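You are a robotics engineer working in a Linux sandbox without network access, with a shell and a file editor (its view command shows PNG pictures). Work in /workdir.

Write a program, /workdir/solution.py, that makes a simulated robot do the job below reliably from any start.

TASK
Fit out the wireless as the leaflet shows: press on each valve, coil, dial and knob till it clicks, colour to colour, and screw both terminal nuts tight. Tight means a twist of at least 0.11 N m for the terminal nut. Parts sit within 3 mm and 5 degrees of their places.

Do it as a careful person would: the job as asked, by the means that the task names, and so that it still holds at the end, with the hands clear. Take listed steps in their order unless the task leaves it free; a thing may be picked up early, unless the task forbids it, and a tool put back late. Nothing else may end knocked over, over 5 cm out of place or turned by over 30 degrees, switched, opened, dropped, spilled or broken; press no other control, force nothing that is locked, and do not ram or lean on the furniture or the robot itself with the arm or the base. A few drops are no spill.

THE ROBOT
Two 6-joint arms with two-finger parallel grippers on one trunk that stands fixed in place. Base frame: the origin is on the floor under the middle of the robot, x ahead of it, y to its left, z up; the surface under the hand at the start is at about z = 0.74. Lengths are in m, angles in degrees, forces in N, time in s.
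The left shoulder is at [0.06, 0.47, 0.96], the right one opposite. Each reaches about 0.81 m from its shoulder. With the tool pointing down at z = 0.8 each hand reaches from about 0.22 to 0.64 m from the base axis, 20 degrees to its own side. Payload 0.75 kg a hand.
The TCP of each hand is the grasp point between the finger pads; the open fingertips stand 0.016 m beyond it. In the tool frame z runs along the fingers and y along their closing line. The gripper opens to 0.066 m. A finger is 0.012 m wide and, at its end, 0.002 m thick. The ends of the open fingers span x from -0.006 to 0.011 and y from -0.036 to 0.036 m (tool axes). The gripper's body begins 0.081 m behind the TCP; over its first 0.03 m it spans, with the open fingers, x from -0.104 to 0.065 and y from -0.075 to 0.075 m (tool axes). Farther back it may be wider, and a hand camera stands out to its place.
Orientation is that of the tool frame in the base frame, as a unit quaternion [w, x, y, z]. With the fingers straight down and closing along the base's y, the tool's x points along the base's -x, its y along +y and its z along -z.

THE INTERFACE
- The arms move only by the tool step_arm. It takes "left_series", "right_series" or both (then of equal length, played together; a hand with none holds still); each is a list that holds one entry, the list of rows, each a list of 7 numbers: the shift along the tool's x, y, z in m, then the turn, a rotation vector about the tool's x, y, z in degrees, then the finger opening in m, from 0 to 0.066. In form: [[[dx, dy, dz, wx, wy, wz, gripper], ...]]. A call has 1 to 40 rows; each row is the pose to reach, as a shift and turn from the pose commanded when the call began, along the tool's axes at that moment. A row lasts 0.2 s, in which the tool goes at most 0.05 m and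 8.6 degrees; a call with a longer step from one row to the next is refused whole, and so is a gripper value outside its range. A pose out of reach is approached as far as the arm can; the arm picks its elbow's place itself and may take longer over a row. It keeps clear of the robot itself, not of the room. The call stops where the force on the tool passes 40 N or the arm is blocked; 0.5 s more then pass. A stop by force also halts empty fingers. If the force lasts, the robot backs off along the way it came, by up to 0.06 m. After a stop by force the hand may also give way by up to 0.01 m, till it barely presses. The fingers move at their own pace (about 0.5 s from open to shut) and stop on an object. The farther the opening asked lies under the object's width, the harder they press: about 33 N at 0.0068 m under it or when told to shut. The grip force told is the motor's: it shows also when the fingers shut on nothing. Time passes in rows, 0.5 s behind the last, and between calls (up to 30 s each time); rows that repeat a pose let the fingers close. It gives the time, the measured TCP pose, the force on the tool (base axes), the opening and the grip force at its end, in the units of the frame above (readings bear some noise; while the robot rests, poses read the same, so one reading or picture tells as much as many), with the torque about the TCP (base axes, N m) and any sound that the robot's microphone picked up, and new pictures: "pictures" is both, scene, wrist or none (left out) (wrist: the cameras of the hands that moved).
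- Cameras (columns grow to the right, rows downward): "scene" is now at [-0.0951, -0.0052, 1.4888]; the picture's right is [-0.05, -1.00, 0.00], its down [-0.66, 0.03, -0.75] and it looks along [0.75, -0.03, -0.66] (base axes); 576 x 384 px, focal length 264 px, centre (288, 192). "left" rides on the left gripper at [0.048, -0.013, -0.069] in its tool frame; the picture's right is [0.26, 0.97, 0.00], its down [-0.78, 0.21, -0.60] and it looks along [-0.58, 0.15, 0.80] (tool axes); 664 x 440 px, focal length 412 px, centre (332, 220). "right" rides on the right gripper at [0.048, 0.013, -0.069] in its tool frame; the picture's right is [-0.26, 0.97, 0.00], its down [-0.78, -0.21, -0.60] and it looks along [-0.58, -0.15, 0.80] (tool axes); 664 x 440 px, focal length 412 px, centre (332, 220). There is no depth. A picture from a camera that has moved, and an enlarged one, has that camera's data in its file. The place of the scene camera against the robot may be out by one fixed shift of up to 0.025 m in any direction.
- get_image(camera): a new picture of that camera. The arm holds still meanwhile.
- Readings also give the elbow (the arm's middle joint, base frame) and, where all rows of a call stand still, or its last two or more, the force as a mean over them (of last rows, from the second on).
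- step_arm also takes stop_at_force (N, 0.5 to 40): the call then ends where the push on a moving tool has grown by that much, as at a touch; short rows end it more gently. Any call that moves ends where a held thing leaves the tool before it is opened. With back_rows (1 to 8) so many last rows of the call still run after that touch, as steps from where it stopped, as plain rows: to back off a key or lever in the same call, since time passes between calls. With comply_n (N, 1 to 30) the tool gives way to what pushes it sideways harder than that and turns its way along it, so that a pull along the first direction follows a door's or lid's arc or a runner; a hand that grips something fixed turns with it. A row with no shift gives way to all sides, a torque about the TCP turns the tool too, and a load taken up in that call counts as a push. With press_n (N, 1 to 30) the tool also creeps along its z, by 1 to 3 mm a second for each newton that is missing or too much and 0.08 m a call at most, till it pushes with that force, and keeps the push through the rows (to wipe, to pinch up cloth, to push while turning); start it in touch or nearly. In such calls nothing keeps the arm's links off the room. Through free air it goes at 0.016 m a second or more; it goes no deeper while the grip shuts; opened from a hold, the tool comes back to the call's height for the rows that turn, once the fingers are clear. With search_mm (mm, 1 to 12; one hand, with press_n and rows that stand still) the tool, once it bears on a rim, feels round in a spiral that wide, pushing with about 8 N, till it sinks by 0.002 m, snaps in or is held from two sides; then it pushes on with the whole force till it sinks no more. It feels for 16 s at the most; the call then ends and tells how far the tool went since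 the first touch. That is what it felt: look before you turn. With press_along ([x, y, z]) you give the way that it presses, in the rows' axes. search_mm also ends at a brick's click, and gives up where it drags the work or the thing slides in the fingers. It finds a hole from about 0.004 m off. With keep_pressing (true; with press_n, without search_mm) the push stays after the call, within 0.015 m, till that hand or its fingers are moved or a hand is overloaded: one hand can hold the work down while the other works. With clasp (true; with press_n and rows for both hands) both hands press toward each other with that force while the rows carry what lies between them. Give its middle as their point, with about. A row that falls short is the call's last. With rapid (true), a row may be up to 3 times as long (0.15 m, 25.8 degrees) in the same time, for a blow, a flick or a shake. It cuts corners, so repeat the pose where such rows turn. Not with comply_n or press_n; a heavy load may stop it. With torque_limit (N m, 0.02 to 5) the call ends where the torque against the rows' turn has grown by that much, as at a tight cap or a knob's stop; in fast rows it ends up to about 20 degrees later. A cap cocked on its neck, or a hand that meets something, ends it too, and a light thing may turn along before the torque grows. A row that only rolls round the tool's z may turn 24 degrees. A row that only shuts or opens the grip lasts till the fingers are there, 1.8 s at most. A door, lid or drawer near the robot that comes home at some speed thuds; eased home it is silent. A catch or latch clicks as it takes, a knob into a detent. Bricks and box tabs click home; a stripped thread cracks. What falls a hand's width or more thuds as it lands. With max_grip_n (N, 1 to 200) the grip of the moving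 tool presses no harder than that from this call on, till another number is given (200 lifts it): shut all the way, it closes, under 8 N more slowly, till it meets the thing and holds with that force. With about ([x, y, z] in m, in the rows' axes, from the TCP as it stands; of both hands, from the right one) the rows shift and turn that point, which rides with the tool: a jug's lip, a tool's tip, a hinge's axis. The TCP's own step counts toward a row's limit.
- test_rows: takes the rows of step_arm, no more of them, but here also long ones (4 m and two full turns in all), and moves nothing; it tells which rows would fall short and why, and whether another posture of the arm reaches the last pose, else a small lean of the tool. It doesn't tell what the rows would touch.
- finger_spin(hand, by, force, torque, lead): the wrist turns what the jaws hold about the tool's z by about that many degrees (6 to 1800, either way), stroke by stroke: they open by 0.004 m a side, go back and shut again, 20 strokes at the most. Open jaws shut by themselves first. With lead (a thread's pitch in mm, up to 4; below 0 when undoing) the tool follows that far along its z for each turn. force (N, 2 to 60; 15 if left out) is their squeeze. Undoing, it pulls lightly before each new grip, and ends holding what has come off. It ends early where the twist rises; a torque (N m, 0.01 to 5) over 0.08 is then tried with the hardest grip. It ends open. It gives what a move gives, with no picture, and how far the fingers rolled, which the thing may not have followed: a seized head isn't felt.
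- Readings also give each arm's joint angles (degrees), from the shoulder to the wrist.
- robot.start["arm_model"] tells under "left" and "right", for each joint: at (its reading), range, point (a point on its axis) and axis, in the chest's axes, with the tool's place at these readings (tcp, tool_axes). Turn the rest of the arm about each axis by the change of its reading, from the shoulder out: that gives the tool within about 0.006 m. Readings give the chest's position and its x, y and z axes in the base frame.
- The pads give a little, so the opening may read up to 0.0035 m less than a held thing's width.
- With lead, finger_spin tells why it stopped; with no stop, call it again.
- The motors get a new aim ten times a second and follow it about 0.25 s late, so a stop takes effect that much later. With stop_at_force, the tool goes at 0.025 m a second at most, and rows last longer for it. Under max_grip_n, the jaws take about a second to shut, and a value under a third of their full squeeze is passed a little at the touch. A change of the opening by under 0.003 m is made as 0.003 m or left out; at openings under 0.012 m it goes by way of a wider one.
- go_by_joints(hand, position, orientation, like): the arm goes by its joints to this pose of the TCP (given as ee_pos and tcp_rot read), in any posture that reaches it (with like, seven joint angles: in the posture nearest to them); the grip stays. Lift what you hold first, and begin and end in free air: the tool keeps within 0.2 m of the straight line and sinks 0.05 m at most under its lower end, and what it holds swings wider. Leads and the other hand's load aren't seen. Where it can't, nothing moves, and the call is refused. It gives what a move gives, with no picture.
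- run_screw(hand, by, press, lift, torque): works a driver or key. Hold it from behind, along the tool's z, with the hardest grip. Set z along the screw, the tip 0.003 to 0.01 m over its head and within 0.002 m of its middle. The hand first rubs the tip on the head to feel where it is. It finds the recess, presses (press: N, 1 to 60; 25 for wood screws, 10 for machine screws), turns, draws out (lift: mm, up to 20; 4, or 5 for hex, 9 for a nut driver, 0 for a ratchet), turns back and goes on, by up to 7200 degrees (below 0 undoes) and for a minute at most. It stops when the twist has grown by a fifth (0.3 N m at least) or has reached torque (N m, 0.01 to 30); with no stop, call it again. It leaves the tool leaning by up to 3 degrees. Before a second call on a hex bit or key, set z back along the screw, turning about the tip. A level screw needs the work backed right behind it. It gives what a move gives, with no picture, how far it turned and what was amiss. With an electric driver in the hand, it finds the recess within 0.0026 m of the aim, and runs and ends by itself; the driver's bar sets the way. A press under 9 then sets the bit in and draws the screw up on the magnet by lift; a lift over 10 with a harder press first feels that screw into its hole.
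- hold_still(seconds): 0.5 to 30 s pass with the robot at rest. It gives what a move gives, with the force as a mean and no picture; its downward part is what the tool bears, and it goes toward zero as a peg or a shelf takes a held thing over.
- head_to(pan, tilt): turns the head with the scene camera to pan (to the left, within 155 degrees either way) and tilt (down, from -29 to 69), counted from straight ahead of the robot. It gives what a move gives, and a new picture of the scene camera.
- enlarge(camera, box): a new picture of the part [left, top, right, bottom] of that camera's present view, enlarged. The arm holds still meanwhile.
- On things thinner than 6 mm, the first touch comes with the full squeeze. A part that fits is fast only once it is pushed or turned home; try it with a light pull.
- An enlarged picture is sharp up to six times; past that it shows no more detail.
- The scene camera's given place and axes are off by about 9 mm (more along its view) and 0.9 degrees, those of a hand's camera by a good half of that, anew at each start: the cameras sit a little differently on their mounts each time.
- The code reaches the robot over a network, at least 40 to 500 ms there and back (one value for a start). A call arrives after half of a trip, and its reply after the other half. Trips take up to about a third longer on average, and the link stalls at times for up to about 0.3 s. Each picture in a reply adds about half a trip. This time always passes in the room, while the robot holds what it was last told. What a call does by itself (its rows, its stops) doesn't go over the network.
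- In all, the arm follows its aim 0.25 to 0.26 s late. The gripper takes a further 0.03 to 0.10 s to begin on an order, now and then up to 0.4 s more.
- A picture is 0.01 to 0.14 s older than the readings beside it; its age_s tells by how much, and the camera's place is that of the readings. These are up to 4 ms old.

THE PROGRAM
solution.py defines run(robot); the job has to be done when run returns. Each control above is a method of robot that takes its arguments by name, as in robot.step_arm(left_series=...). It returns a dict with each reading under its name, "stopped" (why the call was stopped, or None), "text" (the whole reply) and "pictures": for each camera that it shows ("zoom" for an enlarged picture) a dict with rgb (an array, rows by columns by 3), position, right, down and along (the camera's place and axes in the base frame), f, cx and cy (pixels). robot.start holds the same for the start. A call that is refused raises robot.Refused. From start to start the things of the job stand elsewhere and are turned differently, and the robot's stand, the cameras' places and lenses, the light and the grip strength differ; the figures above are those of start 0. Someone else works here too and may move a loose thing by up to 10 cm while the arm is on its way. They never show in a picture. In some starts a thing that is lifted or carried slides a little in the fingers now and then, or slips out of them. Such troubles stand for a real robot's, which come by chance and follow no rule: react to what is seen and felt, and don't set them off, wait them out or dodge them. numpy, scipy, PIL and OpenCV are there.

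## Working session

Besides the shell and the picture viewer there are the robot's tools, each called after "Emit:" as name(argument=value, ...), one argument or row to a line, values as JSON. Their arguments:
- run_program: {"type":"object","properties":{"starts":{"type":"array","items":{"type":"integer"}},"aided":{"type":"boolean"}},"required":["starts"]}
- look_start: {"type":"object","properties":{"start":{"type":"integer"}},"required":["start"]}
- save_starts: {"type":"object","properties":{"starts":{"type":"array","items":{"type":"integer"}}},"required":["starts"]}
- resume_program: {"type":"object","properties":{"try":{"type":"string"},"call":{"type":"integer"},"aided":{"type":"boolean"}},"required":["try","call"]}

Start 0 reads:
t: 0.0
left_ee_pos: [0.2779, 0.0783, 1.0577]
left_tcp_rot: [-0.004, 0.002, 1.0, 0.007]
left_ft_force: [-0.1, 0.9, 0.8]
left_wrist_torque: [-0.05, -0.01, 0.01]
left_gripper_width: 0.066
left_finger_force: 0.1
left_joint angles: [60.9, 18.9, 0.0, 64.9, 0.1, 97.2, 60.6]
left_elbow: [0.1351, 0.336, 1.225]
right_ee_pos: [0.3298, -0.1248, 1.0481]
right_tcp_rot: [-0.005, -0.003, 1.0, -0.006]
right_ft_force: [-0.2, 0.9, -0.8]
right_wrist_torque: [0.0, -0.02, -0.03]
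right_gripper_width: 0.066
right_finger_force: 0.0
right_joint angles: [52.0, 16.4, 0.0, 70.3, 0.1, 94.2, 51.6]
right_elbow: [0.1471, -0.3581, 1.231]
chest position: [0.0001, -0.0, 0.9602]
chest axes: [[1.0, 0.0, 0.0], [0.0, 1.0, 0.0], [0.0, 0.0, 1.0]]
head pan, tilt: [-2.7, 41.6]
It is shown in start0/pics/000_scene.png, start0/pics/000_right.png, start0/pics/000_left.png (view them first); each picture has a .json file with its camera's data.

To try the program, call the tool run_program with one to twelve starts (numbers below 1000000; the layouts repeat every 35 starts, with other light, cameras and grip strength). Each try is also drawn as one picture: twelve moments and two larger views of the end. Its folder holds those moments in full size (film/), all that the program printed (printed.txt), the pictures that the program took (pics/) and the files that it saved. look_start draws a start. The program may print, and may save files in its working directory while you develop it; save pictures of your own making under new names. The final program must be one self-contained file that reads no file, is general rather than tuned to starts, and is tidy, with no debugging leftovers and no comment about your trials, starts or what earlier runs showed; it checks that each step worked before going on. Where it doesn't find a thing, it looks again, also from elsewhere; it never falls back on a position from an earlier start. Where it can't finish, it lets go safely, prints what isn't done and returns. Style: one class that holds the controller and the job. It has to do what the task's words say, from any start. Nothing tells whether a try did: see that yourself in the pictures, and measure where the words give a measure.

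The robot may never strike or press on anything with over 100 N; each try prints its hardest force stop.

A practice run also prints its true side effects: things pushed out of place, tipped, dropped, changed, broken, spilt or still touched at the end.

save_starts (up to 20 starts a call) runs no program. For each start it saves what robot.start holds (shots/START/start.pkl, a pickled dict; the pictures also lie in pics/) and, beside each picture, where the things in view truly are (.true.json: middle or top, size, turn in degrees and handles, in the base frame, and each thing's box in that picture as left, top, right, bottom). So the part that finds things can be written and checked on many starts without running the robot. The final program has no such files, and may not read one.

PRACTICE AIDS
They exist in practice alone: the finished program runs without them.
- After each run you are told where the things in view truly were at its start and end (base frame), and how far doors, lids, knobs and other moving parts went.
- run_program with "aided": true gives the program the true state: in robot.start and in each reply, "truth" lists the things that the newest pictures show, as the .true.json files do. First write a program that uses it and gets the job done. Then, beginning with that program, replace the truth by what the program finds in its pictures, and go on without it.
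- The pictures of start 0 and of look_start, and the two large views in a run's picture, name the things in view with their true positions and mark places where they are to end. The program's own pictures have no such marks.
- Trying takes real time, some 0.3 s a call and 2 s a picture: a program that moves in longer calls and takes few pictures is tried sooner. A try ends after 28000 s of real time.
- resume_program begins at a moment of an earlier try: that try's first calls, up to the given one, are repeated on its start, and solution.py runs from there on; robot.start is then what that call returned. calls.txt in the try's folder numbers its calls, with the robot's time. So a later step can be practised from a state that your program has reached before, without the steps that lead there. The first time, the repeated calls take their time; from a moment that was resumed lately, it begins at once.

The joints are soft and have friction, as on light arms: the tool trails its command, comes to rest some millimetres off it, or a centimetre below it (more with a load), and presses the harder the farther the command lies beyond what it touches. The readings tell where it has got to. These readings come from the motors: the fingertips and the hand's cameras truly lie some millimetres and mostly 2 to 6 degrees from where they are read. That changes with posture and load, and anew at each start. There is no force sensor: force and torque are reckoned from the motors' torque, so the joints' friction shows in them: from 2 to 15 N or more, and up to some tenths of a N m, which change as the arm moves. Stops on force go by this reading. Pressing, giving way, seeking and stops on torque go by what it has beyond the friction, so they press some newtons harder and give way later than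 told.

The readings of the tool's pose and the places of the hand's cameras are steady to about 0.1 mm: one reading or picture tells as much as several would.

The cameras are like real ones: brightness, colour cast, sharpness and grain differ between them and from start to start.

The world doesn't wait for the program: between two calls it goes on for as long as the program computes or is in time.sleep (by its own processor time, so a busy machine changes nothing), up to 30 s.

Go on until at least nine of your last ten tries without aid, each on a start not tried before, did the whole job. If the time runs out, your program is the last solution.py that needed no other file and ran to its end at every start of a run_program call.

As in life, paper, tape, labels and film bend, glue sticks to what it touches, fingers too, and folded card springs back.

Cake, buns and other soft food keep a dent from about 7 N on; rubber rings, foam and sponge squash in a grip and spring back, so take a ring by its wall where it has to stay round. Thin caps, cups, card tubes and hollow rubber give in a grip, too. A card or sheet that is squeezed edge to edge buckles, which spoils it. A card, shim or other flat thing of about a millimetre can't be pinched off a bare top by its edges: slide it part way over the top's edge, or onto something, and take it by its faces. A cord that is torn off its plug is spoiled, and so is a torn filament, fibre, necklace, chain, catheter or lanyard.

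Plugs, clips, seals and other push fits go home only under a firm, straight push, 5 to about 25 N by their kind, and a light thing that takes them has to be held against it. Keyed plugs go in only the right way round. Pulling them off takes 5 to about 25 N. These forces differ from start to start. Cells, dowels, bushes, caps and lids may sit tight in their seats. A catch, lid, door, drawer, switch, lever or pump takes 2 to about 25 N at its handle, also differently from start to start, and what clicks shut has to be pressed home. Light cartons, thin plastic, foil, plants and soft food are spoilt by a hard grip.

```bash
cd /workdir; ls -laR . | head -50; cat start0/pics/*.json; nproc; free -g; python3 -c "import cv2, scipy, numpy; print(cv2.__version__, scipy.__version__, numpy.__version__)"; pip list 2>/dev/null
```

```text
.:
total 16
drwxr-xr-x  4 agent agent 4096 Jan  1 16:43 .
drwxr-xr-x 22 root  root  4096 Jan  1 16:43 ..
drwxr-xr-x  2 agent agent 4096 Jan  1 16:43 pics
drwxr-xr-x  3 agent agent 4096 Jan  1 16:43 start0

./pics:
total 8
drwxr-xr-x 2 agent agent 4096 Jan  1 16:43 .
drwxr-xr-x 4 agent agent 4096 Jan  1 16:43 ..

./start0:
total 12
drwxr-xr-x 3 agent agent 4096 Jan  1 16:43 .
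drwxr-xr-x 4 agent agent 4096 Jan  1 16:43 ..
drwxr-xr-x 2 agent agent 4096 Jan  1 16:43 pics

./start0/pics:
total 1248
drwxr-xr-x 2 agent agent   4096 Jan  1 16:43 .
drwxr-xr-x 3 agent agent   4096 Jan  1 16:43 ..
-rw-r--r-- 1 agent agent    197 Jan  1  1970 000_left.json
-rw-r--r-- 1 agent agent 464057 Jan  1  1970 000_left.png
-rw-r--r-- 1 agent agent    200 Jan  1  1970 000_right.json
-rw-r--r-- 1 agent agent 419820 Jan  1  1970 000_right.png
-rw-r--r-- 1 agent agent    200 Jan  1  1970 000_scene.json
-rw-r--r-- 1 agent agent 364585 Jan  1  1970 000_scene.png
{"position": [0.2307, 0.0646, 1.1275], "right": [-0.2517, 0.9677, 0.0152], "down": [0.7813, 0.194, 0.5933], "along": [0.5712, 0.1612, -0.8048], "f": 411.7, "cx": 332.0, "cy": 220.0, "age_s": 0.022}{"position": [0.2833, -0.1119, 1.1176], "right": [0.252, 0.9677, -0.0148], "down": [0.7826, -0.1947, 0.5914], "along": [0.5693, -0.1605, -0.8062], "f": 411.7, "cx": 332.0, "cy": 220.0, "age_s": 0.018}{"position": [-0.0951, -0.0052, 1.4888], "right": [-0.0467, -0.9989, 0.0], "down": [-0.6637, 0.031, -0.7474], "along": [0.7465, -0.0349, -0.6644], "f": 264.1, "cx": 288.0, "cy": 192.0, "age_s": 0.026}2
               total        used        free      shared  buff/cache   available
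Mem:               3           0           3           0           0           3
Swap:              0           0           0
4.12.0 1.16.1 2.3.5
```

View /workdir/start0/pics/000_scene.png

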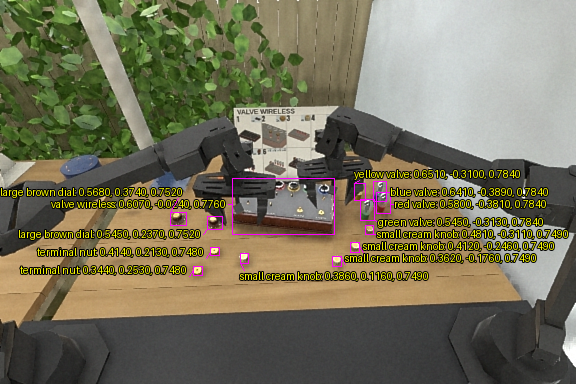

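View /workdir/start0/pics/000_right.png

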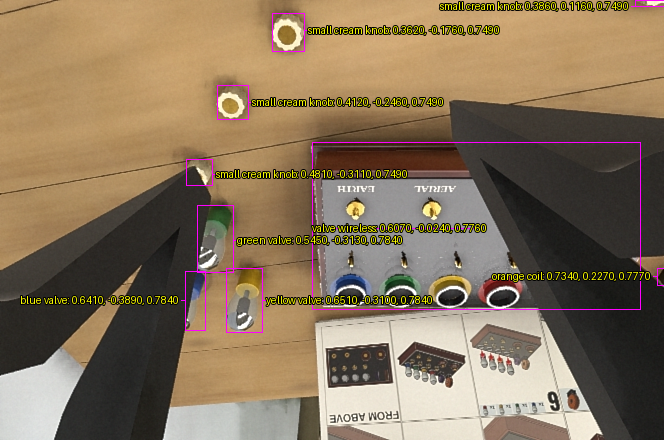

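View /workdir/start0/pics/000_left.png

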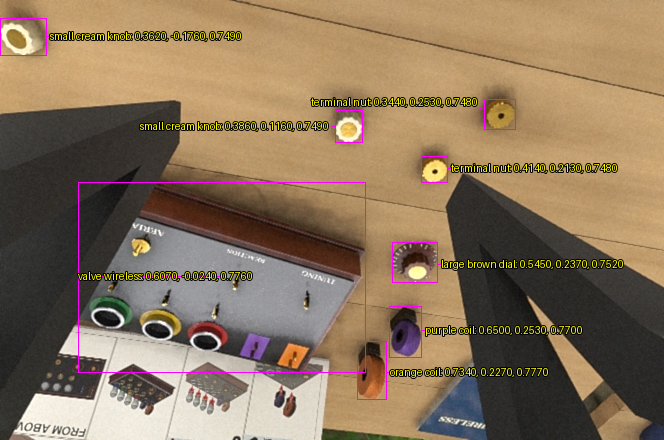

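Emit:
save_starts(
  starts=[0,1,2,3,4,5,6,7,8,9,10,11,12,13,14,15,16,17,18,19],
)

```text
shots/0: start.pkl, pics/000_scene.true.json, pics/000_right.true.json, pics/000_left.true.json
shots/1: start.pkl, pics/000_scene.true.json, pics/000_right.true.json, pics/000_left.true.json
shots/2: start.pkl, pics/000_scene.true.json, pics/000_right.true.json, pics/000_left.true.json
shots/3: start.pkl, pics/000_scene.true.json, pics/000_right.true.json, pics/000_left.true.json
shots/4: start.pkl, pics/000_scene.true.json, pics/000_right.true.json, pics/000_left.true.json
shots/5: start.pkl, pics/000_scene.true.json, pics/000_right.true.json, pics/000_left.true.json
shots/6: start.pkl, pics/000_scene.true.json, pics/000_right.true.json, pics/000_left.true.json
shots/7: start.pkl, pics/000_scene.true.json, pics/000_right.true.json, pics/000_left.true.json
shots/8: start.pkl, pics/000_scene.true.json, pics/000_right.true.json, pics/000_left.true.json
shots/9: start.pkl, pics/000_scene.true.json, pics/000_right.true.json, pics/000_left.true.json
shots/10: start.pkl, pics/000_scene.true.json, pics/000_right.true.json, pics/000_left.true.json
shots/11: start.pkl, pics/000_scene.true.json, pics/000_right.true.json, pics/000_left.true.json
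shots/12: start.pkl, pics/000_scene.true.json, pics/000_right.true.json, pics/000_left.true.json
shots/13: start.pkl, pics/000_scene.true.json, pics/000_right.true.json, pics/000_left.true.json
shots/14: start.pkl, pics/000_scene.true.json, pics/000_right.true.json, pics/000_left.true.json
shots/15: start.pkl, pics/000_scene.true.json, pics/000_right.true.json, pics/000_left.true.json
shots/16: start.pkl, pics/000_scene.true.json, pics/000_right.true.json, pics/000_left.true.json
shots/17: start.pkl, pics/000_scene.true.json, pics/000_right.true.json, pics/000_left.true.json
shots/18: start.pkl, pics/000_scene.true.json, pics/000_right.true.json, pics/000_left.true.json
shots/19: start.pkl, pics/000_scene.true.json, pics/000_right.true.json, pics/000_left.true.json
```

Emit:
look_start(
  start=1,
)

```text
t: 0.0
left_ee_pos: [0.3207, 0.1476, 1.0389]
left_tcp_rot: [-0.005, 0.002, 1.0, 0.006]
left_ft_force: [0.0, 0.0, -1.0]
left_wrist_torque: [-0.05, -0.02, 0.03]
left_gripper_width: 0.066
left_finger_force: 0.2
left_joint angles: [51.0, 11.4, 0.0, 79.3, 0.1, 90.2, 50.8]
left_elbow: [0.1341, 0.378, 1.2421]
right_ee_pos: [0.3259, -0.1357, 0.9941]
right_tcp_rot: [-0.003, -0.002, 1.0, -0.006]
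right_ft_force: [-0.9, 0.0, -0.5]
right_wrist_torque: [0.03, 0.03, -0.01]
right_gripper_width: 0.066
right_finger_force: 0.0
right_joint angles: [51.5, 14.5, 0.0, 83.4, -0.1, 82.9, 51.3]
right_elbow: [0.1428, -0.3659, 1.235]
chest position: [-0.0001, 0.0001, 0.96]
chest axes: [[1.0, 0.0, 0.0], [0.0, 1.0, 0.0], [0.0, 0.0, 1.0]]
head pan, tilt: [9.1, 57.4]
pictures: runs/002_start1/pics/000_scene.png, runs/002_start1/pics/000_right.png, runs/002_start1/pics/000_left.png
```

Emit:
save_starts(
  starts=[20,21,22,23,24,25,26,27,28,29,30,31,32,33,34],
)

```text
shots/20: start.pkl, pics/000_scene.true.json, pics/000_right.true.json, pics/000_left.true.json
shots/21: start.pkl, pics/000_scene.true.json, pics/000_right.true.json, pics/000_left.true.json
shots/22: start.pkl, pics/000_scene.true.json, pics/000_right.true.json, pics/000_left.true.json
shots/23: start.pkl, pics/000_scene.true.json, pics/000_right.true.json, pics/000_left.true.json
shots/24: start.pkl, pics/000_scene.true.json, pics/000_right.true.json, pics/000_left.true.json
shots/25: start.pkl, pics/000_scene.true.json, pics/000_right.true.json, pics/000_left.true.json
shots/26: start.pkl, pics/000_scene.true.json, pics/000_right.true.json, pics/000_left.true.json
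shots/27: start.pkl, pics/000_scene.true.json, pics/000_right.true.json, pics/000_left.true.json
shots/28: start.pkl, pics/000_scene.true.json, pics/000_right.true.json, pics/000_left.true.json
shots/29: start.pkl, pics/000_scene.true.json, pics/000_right.true.json, pics/000_left.true.json
shots/30: start.pkl, pics/000_scene.true.json, pics/000_right.true.json, pics/000_left.true.json
shots/31: start.pkl, pics/000_scene.true.json, pics/000_right.true.json, pics/000_left.true.json
shots/32: start.pkl, pics/000_scene.true.json, pics/000_right.true.json, pics/000_left.true.json
shots/33: start.pkl, pics/000_scene.true.json, pics/000_right.true.json, pics/000_left.true.json
shots/34: start.pkl, pics/000_scene.true.json, pics/000_right.true.json, pics/000_left.true.json
```

```bash
cd /workdir; ls shots/0 shots/0/pics; cat shots/0/pics/000_scene.true.json; echo; cat shots/0/pics/000_left.true.json; python3 -c "
import pickle
d=pickle.load(open('shots/0/start.pkl','rb'))
for k,v in d.items():
    if k=='pictures':
        for c,p in v.items(): print(c,{a:(b if a!='rgb' else b.shape) for a,b in p.items()})
    else: print(k,repr(v))
"
```

```text
shots/0:
pics
start.pkl

shots/0/pics:
000_left.json
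000_left.png
000_left.true.json
000_right.json
000_right.png
000_right.true.json
000_scene.json
000_scene.png
000_scene.true.json
{"time_s": 0.0, "things": [{"name": "valve wireless", "centre": [0.607, -0.024, 0.776], "size": [0.36, 0.21, 0.073], "yaw": -101.0, "tilt": 0, "foot_top_z": [0.74, 0.813], "box": [232, 178, 334, 234]}, {"name": "red valve", "centre": [0.58, -0.381, 0.784], "size": [0.039, 0.037, 0.088], "yaw": -117.0, "tilt": 0, "foot_top_z": [0.74, 0.828], "box": [376, 192, 390, 213]}, {"name": "yellow valve", "centre": [0.651, -0.31, 0.784], "size": [0.039, 0.037, 0.088], "yaw": -99.0, "tilt": 0, "foot_top_z": [0.74, 0.828], "box": [354, 183, 365, 200]}, {"name": "green valve", "centre": [0.545, -0.313, 0.784], "size": [0.039, 0.037, 0.088], "yaw": -96.0, "tilt": 0, "foot_top_z": [0.74, 0.828], "box": [360, 199, 374, 220]}, {"name": "blue valve", "centre": [0.641, -0.389, 0.784], "size": [0.039, 0.037, 0.088], "yaw": -86.0, "tilt": 0, "foot_top_z": [0.74, 0.828], "box": [373, 181, 386, 201]}, {"name": "orange coil", "centre": [0.734, 0.227, 0.777], "size": [0.02, 0.058, 0.074], "yaw": -100.0, "tilt": 0, "foot_top_z": [0.74, 0.814]}, {"name": "purple coil", "centre": [0.65, 0.253, 0.77], "size": [0.02, 0.044, 0.06], "yaw": -106.0, "tilt": 0, "foot_top_z": [0.74, 0.8]}, {"name": "large brown dial", "centre": [0.545, 0.237, 0.752], "size": [0.056, 0.056, 0.024], "yaw": -60.0, "tilt": 0, "foot_top_z": [0.74, 0.764], "box": [207, 216, 222, 229]}, {"name": "large brown dial", "centre": [0.568, 0.374, 0.752], "size": [0.056, 0.056, 0.024], "yaw": -85.0, "tilt": 0, "foot_top_z": [0.74, 0.764], "box": [170, 212, 186, 225]}, {"name": "small cream knob", "centre": [0.362, -0.176, 0.749], "size": [0.026, 0.026, 0.019], "yaw": -101.0, "tilt": 0, "foot_top_z": [0.74, 0.759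], "box": [332, 256, 341, 266]}, {"name": "small cream knob", "centre": [0.412, -0.246, 0.749], "size": [0.026, 0.026, 0.019], "yaw": -96.0, "tilt": 0, "foot_top_z": [0.74, 0.759], "box": [350, 242, 359, 252]}, {"name": "small cream knob", "centre": [0.481, -0.311, 0.749], "size": [0.026, 0.026, 0.019], "yaw": -79.0, "tilt": 0, "foot_top_z": [0.74, 0.759], "box": [365, 225, 373, 234]}, {"name": "small cream knob", "centre": [0.386, 0.116, 0.749], "size": [0.026, 0.026, 0.019], "yaw": -111.0, "tilt": 0, "foot_top_z": [0.74, 0.759], "box": [240, 253, 248, 263]}, {"name": "terminal nut", "centre": [0.414, 0.213, 0.748], "size": [0.026, 0.026, 0.016], "yaw": -51.0, "tilt": 0, "foot_top_z": [0.74, 0.756], "box": [210, 247, 219, 255]}, {"name": "terminal nut", "centre": [0.344, 0.253, 0.748], "size": [0.026, 0.026, 0.016], "yaw": -58.0, "tilt": 0, "foot_top_z": [0.74, 0.756], "box": [193, 266, 202, 275]}]}
{"time_s": 0.0, "things": [{"name": "valve wireless", "centre": [0.607, -0.024, 0.776], "size": [0.36, 0.21, 0.073], "yaw": -101.0, "tilt": 0, "foot_top_z": [0.74, 0.813], "box": [78, 182, 365, 372]}, {"name": "red valve", "centre": [0.58, -0.381, 0.784], "size": [0.039, 0.037, 0.088], "yaw": -117.0, "tilt": 0, "foot_top_z": [0.74, 0.828]}, {"name": "yellow valve", "centre": [0.651, -0.31, 0.784], "size": [0.039, 0.037, 0.088], "yaw": -99.0, "tilt": 0, "foot_top_z": [0.74, 0.828]}, {"name": "green valve", "centre": [0.545, -0.313, 0.784], "size": [0.039, 0.037, 0.088], "yaw": -96.0, "tilt": 0, "foot_top_z": [0.74, 0.828]}, {"name": "blue valve", "centre": [0.641, -0.389, 0.784], "size": [0.039, 0.037, 0.088], "yaw": -86.0, "tilt": 0, "foot_top_z": [0.74, 0.828]}, {"name": "orange coil", "centre": [0.734, 0.227, 0.777], "size": [0.02, 0.058, 0.074], "yaw": -100.0, "tilt": 0,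 "foot_top_z": [0.74, 0.814], "box": [357, 341, 386, 399]}, {"name": "purple coil", "centre": [0.65, 0.253, 0.77], "size": [0.02, 0.044, 0.06], "yaw": -106.0, "tilt": 0, "foot_top_z": [0.74, 0.8], "box": [389, 306, 421, 357]}, {"name": "large brown dial", "centre": [0.545, 0.237, 0.752], "size": [0.056, 0.056, 0.024], "yaw": -60.0, "tilt": 0, "foot_top_z": [0.74, 0.764], "box": [392, 242, 437, 282]}, {"name": "large brown dial", "centre": [0.568, 0.374, 0.752], "size": [0.056, 0.056, 0.024], "yaw": -85.0, "tilt": 0, "foot_top_z": [0.74, 0.764]}, {"name": "small cream knob", "centre": [0.362, -0.176, 0.749], "size": [0.026, 0.026, 0.019], "yaw": -101.0, "tilt": 0, "foot_top_z": [0.74, 0.759], "box": [0, 18, 46, 55]}, {"name": "small cream knob", "centre": [0.412, -0.246, 0.749], "size": [0.026, 0.026, 0.019], "yaw": -96.0, "tilt": 0, "foot_top_z": [0.74, 0.759]}, {"name": "small cream knob", "centre": [0.481, -0.311, 0.749], "size": [0.026, 0.026, 0.019], "yaw": -79.0, "tilt": 0, "foot_top_z": [0.74, 0.759]}, {"name": "small cream knob", "centre": [0.386, 0.116, 0.749], "size": [0.026, 0.026, 0.019], "yaw": -111.0, "tilt": 0, "foot_top_z": [0.74, 0.759], "box": [335, 110, 362, 142]}, {"name": "terminal nut", "centre": [0.414, 0.213, 0.748], "size": [0.026, 0.026, 0.016], "yaw": -51.0, "tilt": 0, "foot_top_z": [0.74, 0.756], "box": [421, 156, 447, 182]}, {"name": "terminal nut", "centre": [0.344, 0.253, 0.748], "size": [0.026, 0.026, 0.016], "yaw": -58.0, "tilt": 0, "foot_top_z": [0.74, 0.756], "box": [484, 99, 515, 129]}]}stopped None
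text 't: 0.0\nleft_ee_pos: [0.2779, 0.0783, 1.0577]\nleft_tcp_rot: [-0.004, 0.002, 1.0, 0.007]\nleft_ft_force: [-0.1, 0.9, 0.8]\nleft_wrist_torque: [-0.05, -0.01, 0.01]\nleft_gripper_width: 0.066\nleft_finger_force: 0.1\nleft_joint angles: [60.9, 18.9, 0.0, 64.9, 0.1, 97.2, 60.6]\nleft_elbow: [0.1351, 0.336, 1.225]\nright_ee_pos: [0.3298, -0.1248, 1.0481]\nright_tcp_rot: [-0.005, -0.003, 1.0, -0.006]\nright_ft_force: [-0.2, 0.9, -0.8]\nright_wrist_torque: [0.0, -0.02, -0.03]\nright_gripper_width: 0.066\nright_finger_force: 0.0\nright_joint angles: [52.0, 16.4, 0.0, 70.3, 0.1, 94.2, 51.6]\nright_elbow: [0.1471, -0.3581, 1.231]\nchest position: [0.0001, -0.0, 0.9602]\nchest axes: [[1.0, 0.0, 0.0], [0.0, 1.0, 0.0], [0.0, 0.0, 1.0]]\nhead pan, tilt: [-2.7, 41.6]'
t 0.0
left_ee_pos [0.2779, 0.0783, 1.0577]
left_tcp_rot [-0.004, 0.002, 1.0, 0.007]
left_ft_force [-0.1, 0.9, 0.8]
left_wrist_torque [-0.05, -0.01, 0.01]
left_gripper_width 0.066
left_finger_force 0.1
left_joint angles [60.9, 18.9, 0.0, 64.9, 0.1, 97.2, 60.6]
left_elbow [0.1351, 0.336, 1.225]
right_ee_pos [0.3298, -0.1248, 1.0481]
right_tcp_rot [-0.005, -0.003, 1.0, -0.006]
right_ft_force [-0.2, 0.9, -0.8]
right_wrist_torque [0.0, -0.02, -0.03]
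right_gripper_width 0.066
right_finger_force 0.0
right_joint angles [52.0, 16.4, 0.0, 70.3, 0.1, 94.2, 51.6]
right_elbow [0.1471, -0.3581, 1.231]
chest position [0.0001, -0.0, 0.9602]
chest axes [[1.0, 0.0, 0.0], [0.0, 1.0, 0.0], [0.0, 0.0, 1.0]]
head pan, tilt [-2.7, 41.6]
scene {'position': array([-0.0951, -0.0052,  1.4888]), 'right': array([-0.0467, -0.9989,  0.    ]), 'down': array([-0.6637,  0.031 , -0.7474]), 'along': array([ 0.7465, -0.0349, -0.6644]), 'f': 264.1, 'cx': 288.0, 'cy': 192.0, 'age_s': 0.026, 'rgb': (384, 576, 3)}
right {'position': array([ 0.2833, -0.1119,  1.1176]), 'right': array([ 0.252 ,  0.9677, -0.0148]), 'down': array([ 0.7826, -0.1947,  0.5914]), 'along': array([ 0.5693, -0.1605, -0.8062]), 'f': 411.7, 'cx': 332.0, 'cy': 220.0, 'age_s': 0.018, 'rgb': (440, 664, 3)}
left {'position': array([0.2307, 0.0646, 1.1275]), 'right': array([-0.2517,  0.9677,  0.0152]), 'down': array([0.7813, 0.194 , 0.5933]), 'along': array([ 0.5712,  0.1612, -0.8048]), 'f': 411.7, 'cx': 332.0, 'cy': 220.0, 'age_s': 0.022, 'rgb': (440, 664, 3)}
arm_model {'left': {'at': [60.87, 18.85, 0.0, 64.87, 0.09, 97.2, 60.63], 'range': [[-175.0, 175.0], [-104.0, 70.0], [0.0, 0.0], [2.0, 178.0], [-175.0, 175.0], [-105.0, 126.0], [-175.0, 175.0]], 'point': [[0.06, 0.47, -0.048], [0.06, 0.47, 0.0], [0.06, 0.47, 0.0], [0.1346, 0.3361, 0.2647], [0.2314, 0.1624, 0.2865], [0.2798, 0.0756, 0.2975], [0.2788, 0.077, 0.1928]], 'axis': [[0.0, 0.0, -1.0], [0.8735, 0.4867, 0.0], [0.0, 0.0, 0.0], [0.8735, 0.4867, 0.0], [-0.4838, 0.8683, -0.1094], [0.8736, 0.4866, -0.0016], [0.0092, -0.0133, 0.9999]], 'slides': [False, False, False, False, False, False, False], 'tcp': [0.278, 0.0783, 0.0978], 'tool_axes': [[-1.0, 0.0036, 0.0085], [0.0038, 0.9999, 0.0133], [-0.0084, 0.0133, -0.9999]]}, 'right': {'at':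 [51.97, 16.44, 0.0, 70.32, 0.06, 94.22, 51.64], 'range': [[-175.0, 175.0], [-104.0, 70.0], [0.0, 0.0], [2.0, 178.0], [-175.0, 175.0], [-105.0, 126.0], [-175.0, 175.0]], 'point': [[0.06, -0.47, -0.048], [0.06, -0.47, 0.0], [0.06, -0.47, 0.0], [0.1475, -0.3581, 0.2709], [0.2705, -0.2008, 0.2822], [0.332, -0.1222, 0.2878], [0.3308, -0.1235, 0.1831]], 'axis': [[0.0, 0.0, 1.0], [-0.7877, 0.616, 0.0], [0.0, 0.0, 0.0], [-0.7877, 0.616, 0.0], [0.615, 0.7865, 0.0565], [-0.7878, 0.616, 0.001], [-0.0114, -0.0129, -0.9999]], 'slides': [False, False, False, False, False, False, False], 'tcp': [0.3298, -0.1248, 0.0881], 'tool_axes': [[-0.9999, -0.005, 0.0107], [-0.0052, 0.9999, -0.0129], [-0.0106, -0.0129, -0.9999]]}}
```

View /workdir/runs/002_start1/pics/000_scene.png

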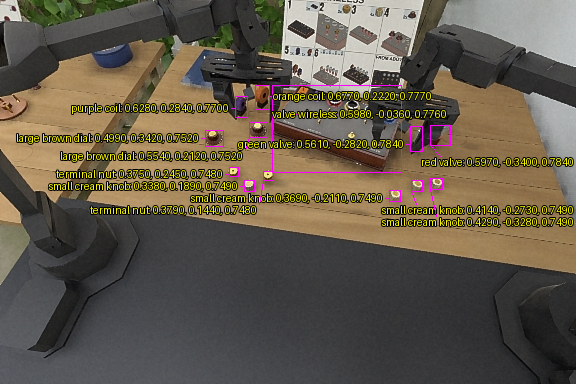

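```bash
cd /workdir; cat > lay.py <<'E'
import json,pickle,numpy as np
for s in range(35):
    T={}
    th=[]
    for c in ['scene','left','right']:
        for t in json.load(open(f'shots/{s}/pics/000_{c}.true.json'))['things']:
            k=(t['name'],tuple(t['centre']))
            T[k]=t
    d=pickle.load(open(f'shots/{s}/start.pkl','rb'))
    print(s,len(T),d['head pan, tilt'],d['left_ee_pos'],d['right_ee_pos'],d['pictures']['scene']['f'],d['pictures']['left']['f'],d['pictures']['right']['f'],d['chest position'])
    print('   ',' | '.join(f"{k[0].split()[0][:3]}{k[0].split()[-1][:2]} {k[1][0]:.2f},{k[1][1]:.2f} {t['yaw']:.0f}"+(f" z{t['foot_top_z'][0]}" if 'wire' in k[0] else '') for k,t in T.items()))
E
python3 lay.py
```

```text
0 15 [-2.7, 41.6] [0.2779, 0.0783, 1.0577] [0.3298, -0.1248, 1.0481] 264.1 411.7 411.7 [0.0001, -0.0, 0.9602]
    valwi 0.61,-0.02 -101 z0.74 | redva 0.58,-0.38 -117 | yelva 0.65,-0.31 -99 | greva 0.55,-0.31 -96 | bluva 0.64,-0.39 -86 | oraco 0.73,0.23 -100 | purco 0.65,0.25 -106 | lardi 0.55,0.24 -60 | lardi 0.57,0.37 -85 | smakn 0.36,-0.18 -101 | smakn 0.41,-0.25 -96 | smakn 0.48,-0.31 -79 | smakn 0.39,0.12 -111 | ternu 0.41,0.21 -51 | ternu 0.34,0.25 -58
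1 15 [9.1, 57.4] [0.3207, 0.1476, 1.0389] [0.3259, -0.1357, 0.9941] 299.2 411.7 411.7 [-0.0001, 0.0001, 0.96]
    valwi 0.60,-0.04 -106 z0.74 | redva 0.60,-0.34 -91 | yelva 0.71,-0.28 -97 | greva 0.56,-0.28 -82 | bluva 0.67,-0.38 -70 | oraco 0.68,0.22 -114 | purco 0.63,0.28 -109 | lardi 0.55,0.21 -93 | lardi 0.50,0.34 -93 | smakn 0.37,-0.21 -99 | smakn 0.41,-0.27 -82 | smakn 0.43,-0.33 -79 | smakn 0.34,0.19 -98 | ternu 0.38,0.14 -103 | ternu 0.38,0.24 -78
2 15 [-10.1, 49.0] [0.2598, 0.1278, 1.0824] [0.3193, -0.1508, 1.0436] 289.6 411.7 411.7 [0.0001, -0.0001, 0.96]
    valwi 0.51,-0.04 -104 z0.74 | redva 0.54,-0.37 -76 | yelva 0.63,-0.30 -58 | greva 0.54,-0.29 -93 | bluva 0.63,-0.38 -95 | oraco 0.64,0.22 -119 | purco 0.67,0.34 -127 | lardi 0.56,0.22 -89 | lardi 0.58,0.30 -63 | smakn 0.42,-0.29 -81 | smakn 0.41,-0.34 -68 | smakn 0.43,-0.40 -127 | smakn 0.50,0.24 -128 | ternu 0.39,0.26 -115 | ternu 0.47,0.36 -122
3 15 [7.6, 43.9] [0.3142, 0.163, 1.057] [0.3206, -0.1478, 1.0214] 269.1 411.7 411.7 [-0.0001, 0.0, 0.9599]
    valwi 0.58,-0.01 -87 z0.74 | redva 0.59,-0.35 -89 | yelva 0.65,-0.30 -105 | greva 0.55,-0.29 -66 | bluva 0.57,-0.41 -91 | oraco 0.66,0.23 -64 | purco 0.62,0.33 -113 | lardi 0.56,0.24 -108 | lardi 0.51,0.37 -120 | smakn 0.36,-0.18 -108 | smakn 0.49,-0.29 -112 | smakn 0.42,-0.40 -72 | smakn 0.33,0.11 -87 | ternu 0.40,0.22 -87 | ternu 0.36,0.27 -101
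4 15 [-2.4, 52.1] [0.318, 0.1538, 1.0311] [0.3225, -0.1435, 1.0603] 229.6 411.7 411.7 [0.0001, 0.0001, 0.96]
    valwi 0.55,-0.03 -80 z0.74 | redva 0.54,-0.36 -93 | yelva 0.72,-0.30 -80 | greva 0.57,-0.29 -75 | bluva 0.63,-0.42 -64 | oraco 0.65,0.22 -124 | purco 0.72,0.33 -58 | lardi 0.54,0.23 -86 | lardi 0.58,0.36 -90 | smakn 0.37,-0.25 -76 | smakn 0.42,-0.27 -59 | smakn 0.39,-0.41 -124 | smakn 0.38,0.15 -103 | ternu 0.47,0.29 -90 | ternu 0.34,0.23 -95
5 15 [-6.7, 51.1] [0.2726, 0.0961, 1.0763] [0.2731, -0.0933, 1.0712] 253.9 411.7 411.7 [-0.0, 0.0, 0.9599]
    valwi 0.52,-0.01 -78 z0.74 | redva 0.59,-0.35 -98 | yelva 0.63,-0.26 -84 | greva 0.54,-0.27 -90 | bluva 0.70,-0.36 -58 | oraco 0.68,0.25 -121 | purco 0.68,0.31 -67 | lardi 0.58,0.24 -82 | lardi 0.50,0.30 -71 | smakn 0.46,-0.24 -93 | smakn 0.39,-0.29 -70 | smakn 0.49,-0.34 -118 | smakn 0.48,0.22 -77 | ternu 0.39,0.22 -112 | ternu 0.51,0.39 -64
6 15 [12.0, 54.1] [0.3099, 0.17, 1.0571] [0.3192, -0.1515, 1.065] 220.9 411.7 411.7 [0.0, -0.0001, 0.96]
    valwi 0.57,-0.02 -74 z0.74 | redva 0.59,-0.41 -79 | yelva 0.70,-0.27 -54 | greva 0.57,-0.33 -107 | bluva 0.65,-0.34 -76 | oraco 0.71,0.25 -86 | purco 0.62,0.35 -89 | lardi 0.54,0.24 -73 | lardi 0.49,0.36 -107 | smakn 0.37,-0.17 -95 | smakn 0.51,-0.30 -97 | smakn 0.42,-0.31 -129 | smakn 0.43,0.21 -98 | ternu 0.35,0.21 -91 | ternu 0.33,0.32 -84
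7 15 [-2.0, 57.4] [0.3283, 0.1297, 1.042] [0.3037, -0.181, 1.0874] 263.7 411.7 411.7 [0.0001, 0.0001, 0.9601]
    valwi 0.59,-0.03 -78 z0.74 | redva 0.57,-0.41 -108 | yelva 0.66,-0.31 -97 | greva 0.58,-0.30 -119 | bluva 0.77,-0.37 -101 | oraco 0.71,0.23 -52 | purco 0.62,0.28 -84 | lardi 0.55,0.22 -95 | lardi 0.61,0.35 -94 | smakn 0.41,-0.28 -112 | smakn 0.51,-0.28 -99 | smakn 0.50,-0.38 -52 | smakn 0.40,0.20 -125 | ternu 0.40,0.30 -60 | ternu 0.44,0.37 -90
8 15 [5.7, 46.4] [0.2641, 0.1176, 1.0747] [0.3112, -0.1672, 1.0799] 277.9 411.7 411.7 [0.0001, 0.0001, 0.96]
    valwi 0.56,0.00 -93 z0.74 | redva 0.56,-0.35 -107 | yelva 0.66,-0.32 -91 | greva 0.54,-0.25 -88 | bluva 0.57,-0.42 -114 | oraco 0.70,0.25 -125 | purco 0.62,0.33 -70 | lardi 0.59,0.25 -98 | lardi 0.48,0.28 -93 | smakn 0.45,-0.25 -89 | smakn 0.41,-0.30 -124 | smakn 0.47,-0.44 -103 | smakn 0.38,0.14 -85 | ternu 0.36,0.26 -122 | ternu 0.47,0.35 -55
9 15 [9.2, 41.8] [0.338, 0.0996, 1.0006] [0.2608, -0.1245, 1.0761] 225.5 411.7 411.7 [-0.0001, 0.0002, 0.9601]
    valwi 0.56,-0.03 -110 z0.74 | redva 0.58,-0.40 -61 | yelva 0.69,-0.29 -105 | greva 0.57,-0.32 -57 | bluva 0.70,-0.41 -110 | oraco 0.72,0.22 -80 | purco 0.62,0.24 -113 | lardi 0.54,0.23 -84 | lardi 0.61,0.36 -96 | smakn 0.41,-0.29 -80 | smakn 0.50,-0.31 -85 | smakn 0.39,-0.35 -113 | smakn 0.36,0.15 -99 | ternu 0.38,0.22 -107 | ternu 0.49,0.32 -99
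10 15 [7.2, 53.4] [0.3864, 0.1552, 0.9723] [0.3194, -0.1506, 1.0265] 280.7 411.7 411.7 [-0.0001, -0.0001, 0.9597]
    valwi 0.59,-0.03 -86 z0.74 | redva 0.55,-0.40 -103 | yelva 0.68,-0.29 -107 | greva 0.58,-0.27 -67 | bluva 0.62,-0.35 -113 | oraco 0.65,0.22 -83 | purco 0.72,0.33 -85 | lardi 0.54,0.24 -75 | lardi 0.47,0.34 -116 | smakn 0.43,-0.19 -104 | smakn 0.50,-0.26 -80 | smakn 0.48,-0.44 -89 | smakn 0.47,0.26 -56 | ternu 0.39,0.18 -65 | ternu 0.57,0.39 -101
11 15 [-4.3, 55.8] [0.2679, 0.1084, 1.0842] [0.3126, -0.1644, 1.0753] 247.5 411.7 411.7 [-0.0003, 0.0001, 0.9599]
    valwi 0.56,-0.04 -105 z0.74 | redva 0.57,-0.41 -99 | yelva 0.73,-0.29 -87 | greva 0.55,-0.29 -96 | bluva 0.76,-0.35 -73 | oraco 0.64,0.23 -86 | purco 0.73,0.29 -90 | lardi 0.55,0.24 -98 | lardi 0.61,0.36 -102 | smakn 0.46,-0.28 -110 | smakn 0.40,-0.27 -99 | smakn 0.49,-0.33 -114 | smakn 0.49,0.25 -107 | ternu 0.41,0.28 -112 | ternu 0.34,0.21 -128
12 15 [-15.2, 56.4] [0.3184, 0.1534, 1.0407] [0.3265, -0.1322, 1.0206] 225.5 411.7 411.7 [-0.0, 0.0, 0.9601]
    valwi 0.60,-0.04 -104 z0.74 | redva 0.59,-0.42 -71 | yelva 0.65,-0.32 -90 | greva 0.55,-0.32 -71 | bluva 0.76,-0.28 -90 | oraco 0.66,0.20 -111 | purco 0.64,0.36 -66 | lardi 0.54,0.24 -113 | lardi 0.67,0.29 -90 | smakn 0.47,-0.28 -105 | smakn 0.48,-0.34 -111 | smakn 0.39,-0.26 -118 | smakn 0.47,0.23 -90 | ternu 0.36,0.20 -114 | ternu 0.38,0.25 -54
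13 15 [6.1, 52.6] [0.3275, 0.1297, 1.0026] [0.3335, -0.1151, 1.0096] 279.4 411.7 411.7 [0.0002, -0.0001, 0.96]
    valwi 0.59,-0.03 -101 z0.74 | redva 0.56,-0.37 -78 | yelva 0.74,-0.28 -89 | greva 0.58,-0.27 -64 | bluva 0.67,-0.27 -103 | oraco 0.69,0.24 -60 | purco 0.68,0.34 -73 | lardi 0.57,0.23 -79 | lardi 0.46,0.30 -117 | smakn 0.50,-0.28 -78 | smakn 0.39,-0.31 -71 | smakn 0.36,-0.39 -69 | smakn 0.45,0.22 -118 | ternu 0.33,0.22 -85 | ternu 0.36,0.30 -118
14 15 [-8.1, 52.7] [0.3247, 0.1373, 1.0423] [0.3845, -0.1606, 0.9726] 253.5 411.7 411.7 [-0.0, 0.0001, 0.9601]
    valwi 0.59,-0.04 -81 z0.74 | redva 0.59,-0.34 -88 | yelva 0.69,-0.31 -74 | greva 0.61,-0.28 -87 | bluva 0.64,-0.40 -74 | oraco 0.69,0.23 -62 | purco 0.65,0.36 -122 | lardi 0.56,0.22 -69 | lardi 0.55,0.32 -110 | smakn 0.55,-0.27 -107 | smakn 0.58,-0.39 -57 | smakn 0.48,-0.35 -109 | smakn 0.49,0.24 -96 | ternu 0.35,0.21 -54 | ternu 0.51,0.39 -84
15 15 [4.7, 52.1] [0.3278, 0.1319, 1.0154] [0.3177, -0.1541, 1.0624] 293.7 411.7 411.7 [-0.0, -0.0, 0.9599]
    valwi 0.59,-0.02 -74 z0.74 | redva 0.55,-0.36 -118 | yelva 0.71,-0.29 -111 | greva 0.58,-0.27 -108 | bluva 0.76,-0.37 -75 | oraco 0.66,0.25 -91 | purco 0.66,0.35 -83 | lardi 0.56,0.23 -81 | lardi 0.54,0.34 -97 | smakn 0.37,-0.22 -79 | smakn 0.43,-0.29 -106 | smakn 0.49,-0.41 -74 | smakn 0.40,0.21 -86 | ternu 0.33,0.23 -102 | ternu 0.48,0.27 -70
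16 15 [-11.4, 57.1] [0.3135, 0.1633, 1.0946] [0.321, -0.1465, 1.0226] 272.0 411.7 411.7 [-0.0002, -0.0002, 0.9598]
    valwi 0.56,-0.01 -84 z0.74 | redva 0.58,-0.35 -67 | yelva 0.64,-0.27 -83 | greva 0.57,-0.26 -107 | bluva 0.68,-0.42 -76 | oraco 0.69,0.24 -70 | purco 0.65,0.30 -105 | lardi 0.56,0.25 -96 | lardi 0.57,0.34 -92 | smakn 0.48,-0.27 -70 | smakn 0.35,-0.30 -128 | smakn 0.47,-0.34 -65 | smakn 0.48,0.21 -89 | ternu 0.40,0.24 -110 | ternu 0.45,0.28 -113
17 15 [4.4, 47.3] [0.3919, 0.1402, 0.9725] [0.2623, -0.1207, 1.0758] 254.3 411.7 411.7 [0.0, -0.0, 0.96]
    valwi 0.55,-0.02 -83 z0.74 | redva 0.56,-0.40 -99 | yelva 0.69,-0.27 -78 | greva 0.55,-0.29 -113 | bluva 0.74,-0.34 -77 | oraco 0.70,0.23 -127 | purco 0.63,0.29 -76 | lardi 0.60,0.22 -102 | lardi 0.55,0.34 -60 | smakn 0.60,-0.32 -114 | smakn 0.37,-0.25 -122 | smakn 0.36,-0.39 -51 | smakn 0.33,0.10 -99 | ternu 0.43,0.28 -56 | ternu 0.34,0.21 -76
18 15 [-10.1, 43.5] [0.3301, 0.1235, 1.0236] [0.3222, -0.1419, 0.999] 252.5 411.7 411.7 [0.0001, -0.0, 0.96]
    valwi 0.58,-0.01 -84 z0.74 | redva 0.55,-0.40 -66 | yelva 0.68,-0.31 -108 | greva 0.56,-0.32 -52 | bluva 0.62,-0.42 -77 | oraco 0.64,0.25 -64 | purco 0.65,0.32 -126 | lardi 0.55,0.23 -98 | lardi 0.52,0.33 -106 | smakn 0.57,-0.25 -119 | smakn 0.47,-0.25 -93 | smakn 0.46,-0.35 -67 | smakn 0.43,0.20 -112 | ternu 0.33,0.14 -123 | ternu 0.43,0.36 -121
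19 15 [5.9, 44.7] [0.3391, 0.0959, 1.0443] [0.3093, -0.1707, 1.0976] 268.3 411.7 411.7 [0.0001, -0.0, 0.9601]
    valwi 0.57,-0.04 -74 z0.74 | redva 0.57,-0.35 -117 | yelva 0.66,-0.31 -96 | greva 0.57,-0.28 -89 | bluva 0.77,-0.34 -103 | oraco 0.66,0.24 -72 | purco 0.72,0.33 -95 | lardi 0.56,0.22 -68 | lardi 0.60,0.34 -92 | smakn 0.43,-0.30 -73 | smakn 0.49,-0.28 -76 | smakn 0.63,-0.43 -101 | smakn 0.47,0.21 -84 | ternu 0.37,0.18 -123 | ternu 0.46,0.33 -76
20 15 [4.0, 46.4] [0.2694, 0.1049, 1.0737] [0.3175, -0.1534, 1.0344] 282.0 411.7 411.7 [-0.0001, -0.0001, 0.96]
    valwi 0.57,-0.03 -94 z0.74 | redva 0.57,-0.36 -81 | yelva 0.65,-0.27 -93 | greva 0.57,-0.28 -108 | bluva 0.70,-0.40 -109 | oraco 0.64,0.24 -70 | purco 0.74,0.28 -104 | lardi 0.53,0.21 -99 | lardi 0.59,0.33 -68 | smakn 0.42,-0.30 -94 | smakn 0.50,-0.32 -66 | smakn 0.42,-0.39 -76 | smakn 0.38,0.13 -58 | ternu 0.40,0.25 -118 | ternu 0.47,0.33 -118
21 15 [7.5, 56.6] [0.2754, 0.088, 1.0734] [0.3859, -0.1571, 0.9724] 286.4 411.7 411.7 [-0.0001, -0.0, 0.9599]
    valwi 0.57,-0.04 -79 z0.74 | redva 0.56,-0.36 -98 | yelva 0.67,-0.31 -58 | greva 0.60,-0.30 -84 | bluva 0.68,-0.39 -110 | oraco 0.65,0.24 -77 | purco 0.67,0.30 -68 | lardi 0.56,0.23 -88 | lardi 0.59,0.37 -120 | smakn 0.40,-0.16 -63 | smakn 0.46,-0.28 -89 | smakn 0.55,-0.45 -61 | smakn 0.35,0.20 -98 | ternu 0.42,0.29 -125 | ternu 0.41,0.34 -126
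22 15 [-7.5, 53.3] [0.2759, 0.087, 1.0826] [0.3663, -0.1991, 1.0222] 291.2 411.7 411.7 [0.0001, -0.0002, 0.96]
    valwi 0.56,-0.06 -86 z0.74 | redva 0.57,-0.36 -85 | yelva 0.74,-0.21 -113 | greva 0.55,-0.29 -96 | bluva 0.76,-0.33 -120 | oraco 0.63,0.21 -107 | purco 0.66,0.36 -104 | lardi 0.53,0.24 -86 | lardi 0.53,0.34 -62 | smakn 0.39,-0.21 -120 | smakn 0.42,-0.31 -90 | smakn 0.49,-0.34 -58 | smakn 0.44,0.17 -90 | ternu 0.38,0.28 -94 | ternu 0.35,0.23 -100
23 15 [-7.8, 42.7] [0.3352, 0.1112, 1.015] [0.3218, -0.145, 1.0548] 252.6 411.7 411.7 [0.0001, -0.0002, 0.96]
    valwi 0.53,-0.04 -81 z0.74 | redva 0.58,-0.35 -82 | yelva 0.63,-0.28 -75 | greva 0.57,-0.28 -79 | bluva 0.66,-0.40 -83 | oraco 0.64,0.25 -81 | purco 0.73,0.33 -95 | lardi 0.53,0.22 -121 | lardi 0.53,0.36 -94 | smakn 0.40,-0.27 -91 | smakn 0.47,-0.31 -74 | smakn 0.35,-0.34 -122 | smakn 0.34,0.12 -109 | ternu 0.40,0.30 -65 | ternu 0.48,0.29 -104
24 15 [3.0, 49.0] [0.3361, 0.1079, 0.9956] [0.3999, -0.192, 0.9942] 274.5 411.7 411.7 [0.0001, -0.0, 0.9601]
    valwi 0.59,-0.02 -102 z0.74 | redva 0.54,-0.38 -68 | yelva 0.64,-0.30 -76 | greva 0.54,-0.30 -100 | bluva 0.75,-0.35 -103 | oraco 0.63,0.24 -103 | purco 0.70,0.33 -103 | lardi 0.53,0.25 -93 | lardi 0.56,0.35 -70 | smakn 0.39,-0.25 -119 | smakn 0.42,-0.31 -84 | smakn 0.43,-0.39 -121 | smakn 0.36,0.16 -105 | ternu 0.41,0.29 -105 | ternu 0.40,0.35 -75
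25 15 [0.8, 44.2] [0.2588, 0.1279, 1.099] [0.3183, -0.1513, 1.0347] 237.3 411.7 411.7 [0.0001, -0.0, 0.96]
    valwi 0.59,-0.02 -101 z0.74 | redva 0.57,-0.39 -101 | yelva 0.66,-0.27 -94 | greva 0.58,-0.28 -89 | bluva 0.67,-0.36 -107 | oraco 0.62,0.22 -98 | purco 0.68,0.27 -55 | lardi 0.53,0.23 -93 | lardi 0.56,0.30 -80 | smakn 0.38,-0.18 -95 | smakn 0.50,-0.30 -82 | smakn 0.45,-0.34 -82 | smakn 0.34,0.14 -91 | ternu 0.37,0.29 -65 | ternu 0.46,0.35 -55
26 15 [-3.3, 50.6] [0.342, 0.0861, 1.0194] [0.3279, -0.1298, 1.0252] 234.8 411.7 411.7 [-0.0001, 0.0002, 0.9599]
    valwi 0.57,-0.03 -102 z0.74 | redva 0.56,-0.41 -93 | yelva 0.73,-0.28 -73 | greva 0.55,-0.31 -91 | bluva 0.74,-0.39 -99 | oraco 0.64,0.25 -104 | purco 0.74,0.31 -97 | lardi 0.53,0.25 -78 | lardi 0.59,0.33 -91 | smakn 0.49,-0.28 -53 | smakn 0.43,-0.29 -84 | smakn 0.49,-0.37 -121 | smakn 0.37,0.14 -102 | ternu 0.40,0.30 -106 | ternu 0.38,0.24 -127
27 15 [4.7, 40.4] [0.3269, 0.1336, 1.0317] [0.2592, -0.1278, 1.0871] 280.2 411.7 411.7 [0.0, 0.0001, 0.96]
    valwi 0.56,-0.04 -85 z0.74 | redva 0.55,-0.40 -64 | yelva 0.63,-0.31 -116 | greva 0.55,-0.29 -125 | bluva 0.61,-0.38 -103 | oraco 0.65,0.20 -105 | purco 0.73,0.30 -121 | lardi 0.57,0.23 -78 | lardi 0.53,0.34 -85 | smakn 0.39,-0.27 -57 | smakn 0.44,-0.31 -112 | smakn 0.46,-0.38 -84 | smakn 0.42,0.19 -102 | ternu 0.39,0.28 -116 | ternu 0.35,0.21 -108
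28 15 [7.4, 50.6] [0.3789, 0.1748, 1.0022] [0.313, -0.1632, 1.0837] 283.7 411.7 411.7 [-0.0, -0.0001, 0.9599]
    valwi 0.58,-0.01 -95 z0.74 | redva 0.55,-0.34 -73 | yelva 0.65,-0.26 -83 | greva 0.58,-0.26 -99 | bluva 0.75,-0.32 -63 | oraco 0.68,0.23 -56 | purco 0.70,0.30 -130 | lardi 0.55,0.25 -101 | lardi 0.55,0.37 -52 | smakn 0.46,-0.29 -89 | smakn 0.38,-0.22 -69 | smakn 0.42,-0.42 -109 | smakn 0.47,0.25 -92 | ternu 0.38,0.17 -89 | ternu 0.39,0.23 -103
29 15 [-3.7, 52.6] [0.2672, 0.1114, 1.0681] [0.3256, -0.1359, 1.0112] 221.8 411.7 411.7 [-0.0001, 0.0001, 0.9602]
    valwi 0.55,-0.01 -100 z0.74 | redva 0.59,-0.42 -63 | yelva 0.63,-0.30 -97 | greva 0.57,-0.29 -104 | bluva 0.76,-0.38 -102 | oraco 0.69,0.23 -120 | purco 0.70,0.30 -61 | lardi 0.53,0.25 -92 | lardi 0.54,0.33 -84 | smakn 0.51,-0.25 -62 | smakn 0.48,-0.33 -101 | smakn 0.46,-0.39 -72 | smakn 0.36,0.11 -108 | ternu 0.38,0.21 -100 | ternu 0.47,0.32 -120
30 15 [1.5, 40.8] [0.3314, 0.1196, 1.0049] [0.3195, -0.1501, 1.0601] 226.0 411.7 411.7 [-0.0001, -0.0002, 0.9599]
    valwi 0.56,-0.03 -101 z0.74 | redva 0.56,-0.35 -109 | yelva 0.67,-0.27 -90 | greva 0.55,-0.27 -108 | bluva 0.74,-0.32 -121 | oraco 0.67,0.26 -76 | purco 0.72,0.31 -102 | lardi 0.60,0.25 -97 | lardi 0.52,0.34 -98 | smakn 0.38,-0.25 -102 | smakn 0.61,-0.29 -82 | smakn 0.45,-0.42 -102 | smakn 0.47,0.25 -81 | ternu 0.37,0.15 -114 | ternu 0.45,0.38 -115
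31 15 [2.0, 46.2] [0.3275, 0.132, 1.0275] [0.3564, -0.2159, 1.0179] 294.0 411.7 411.7 [0.0, -0.0001, 0.9601]
    valwi 0.58,-0.04 -96 z0.74 | redva 0.58,-0.38 -57 | yelva 0.68,-0.27 -114 | greva 0.59,-0.31 -96 | bluva 0.69,-0.41 -111 | oraco 0.70,0.22 -111 | purco 0.72,0.31 -92 | lardi 0.60,0.25 -104 | lardi 0.49,0.37 -54 | smakn 0.43,-0.30 -91 | smakn 0.36,-0.31 -53 | smakn 0.48,-0.43 -128 | smakn 0.50,0.20 -76 | ternu 0.35,0.24 -64 | ternu 0.58,0.39 -110
32 15 [8.0, 43.3] [0.3168, 0.1568, 1.0446] [0.3733, -0.1858, 1.0116] 242.6 411.7 411.7 [0.0, -0.0001, 0.96]
    valwi 0.56,-0.03 -78 z0.74 | redva 0.54,-0.41 -98 | yelva 0.63,-0.28 -104 | greva 0.55,-0.30 -113 | bluva 0.73,-0.39 -101 | oraco 0.67,0.20 -79 | purco 0.68,0.30 -82 | lardi 0.55,0.23 -102 | lardi 0.57,0.35 -107 | smakn 0.38,-0.15 -99 | smakn 0.47,-0.27 -71 | smakn 0.38,-0.37 -52 | smakn 0.48,0.24 -60 | ternu 0.45,0.29 -86 | ternu 0.46,0.38 -115
33 15 [-9.1, 43.7] [0.39, 0.1455, 0.9726] [0.3259, -0.134, 1.0119] 281.2 411.7 411.7 [-0.0001, 0.0, 0.96]
    valwi 0.59,-0.04 -73 z0.74 | redva 0.59,-0.42 -128 | yelva 0.63,-0.31 -83 | greva 0.54,-0.28 -96 | bluva 0.72,-0.30 -89 | oraco 0.67,0.23 -73 | purco 0.67,0.33 -112 | lardi 0.53,0.24 -101 | lardi 0.45,0.33 -64 | smakn 0.45,-0.29 -110 | smakn 0.57,-0.34 -88 | smakn 0.44,-0.38 -99 | smakn 0.40,0.16 -82 | ternu 0.35,0.22 -78 | ternu 0.34,0.30 -57
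34 15 [-11.7, 49.1] [0.3301, 0.1245, 0.997] [0.2678, -0.1067, 1.0608] 271.4 411.7 411.7 [0.0001, -0.0001, 0.9598]
    valwi 0.56,-0.03 -96 z0.74 | redva 0.56,-0.36 -70 | yelva 0.73,-0.25 -98 | greva 0.64,-0.29 -113 | bluva 0.69,-0.40 -87 | oraco 0.66,0.21 -91 | purco 0.63,0.30 -92 | lardi 0.58,0.24 -91 | lardi 0.54,0.33 -73 | smakn 0.53,-0.28 -92 | smakn 0.43,-0.28 -126 | smakn 0.50,-0.36 -100 | smakn 0.40,0.17 -103 | ternu 0.35,0.26 -69 | ternu 0.46,0.36 -78
```

```bash
cd /workdir; mkdir -p v; python3 -c "
from PIL import Image
for k in range(3):
    W=Image.new('RGB',(576*3,384*4))
    for i in range(12):
        s=k*12+i
        if s<35: W.paste(Image.open(f'shots/{s}/pics/000_scene.png'),((i%3)*576,(i//3)*384))
    W.save(f'v/sc{k}.png')
"
```

```text
(no output)
```

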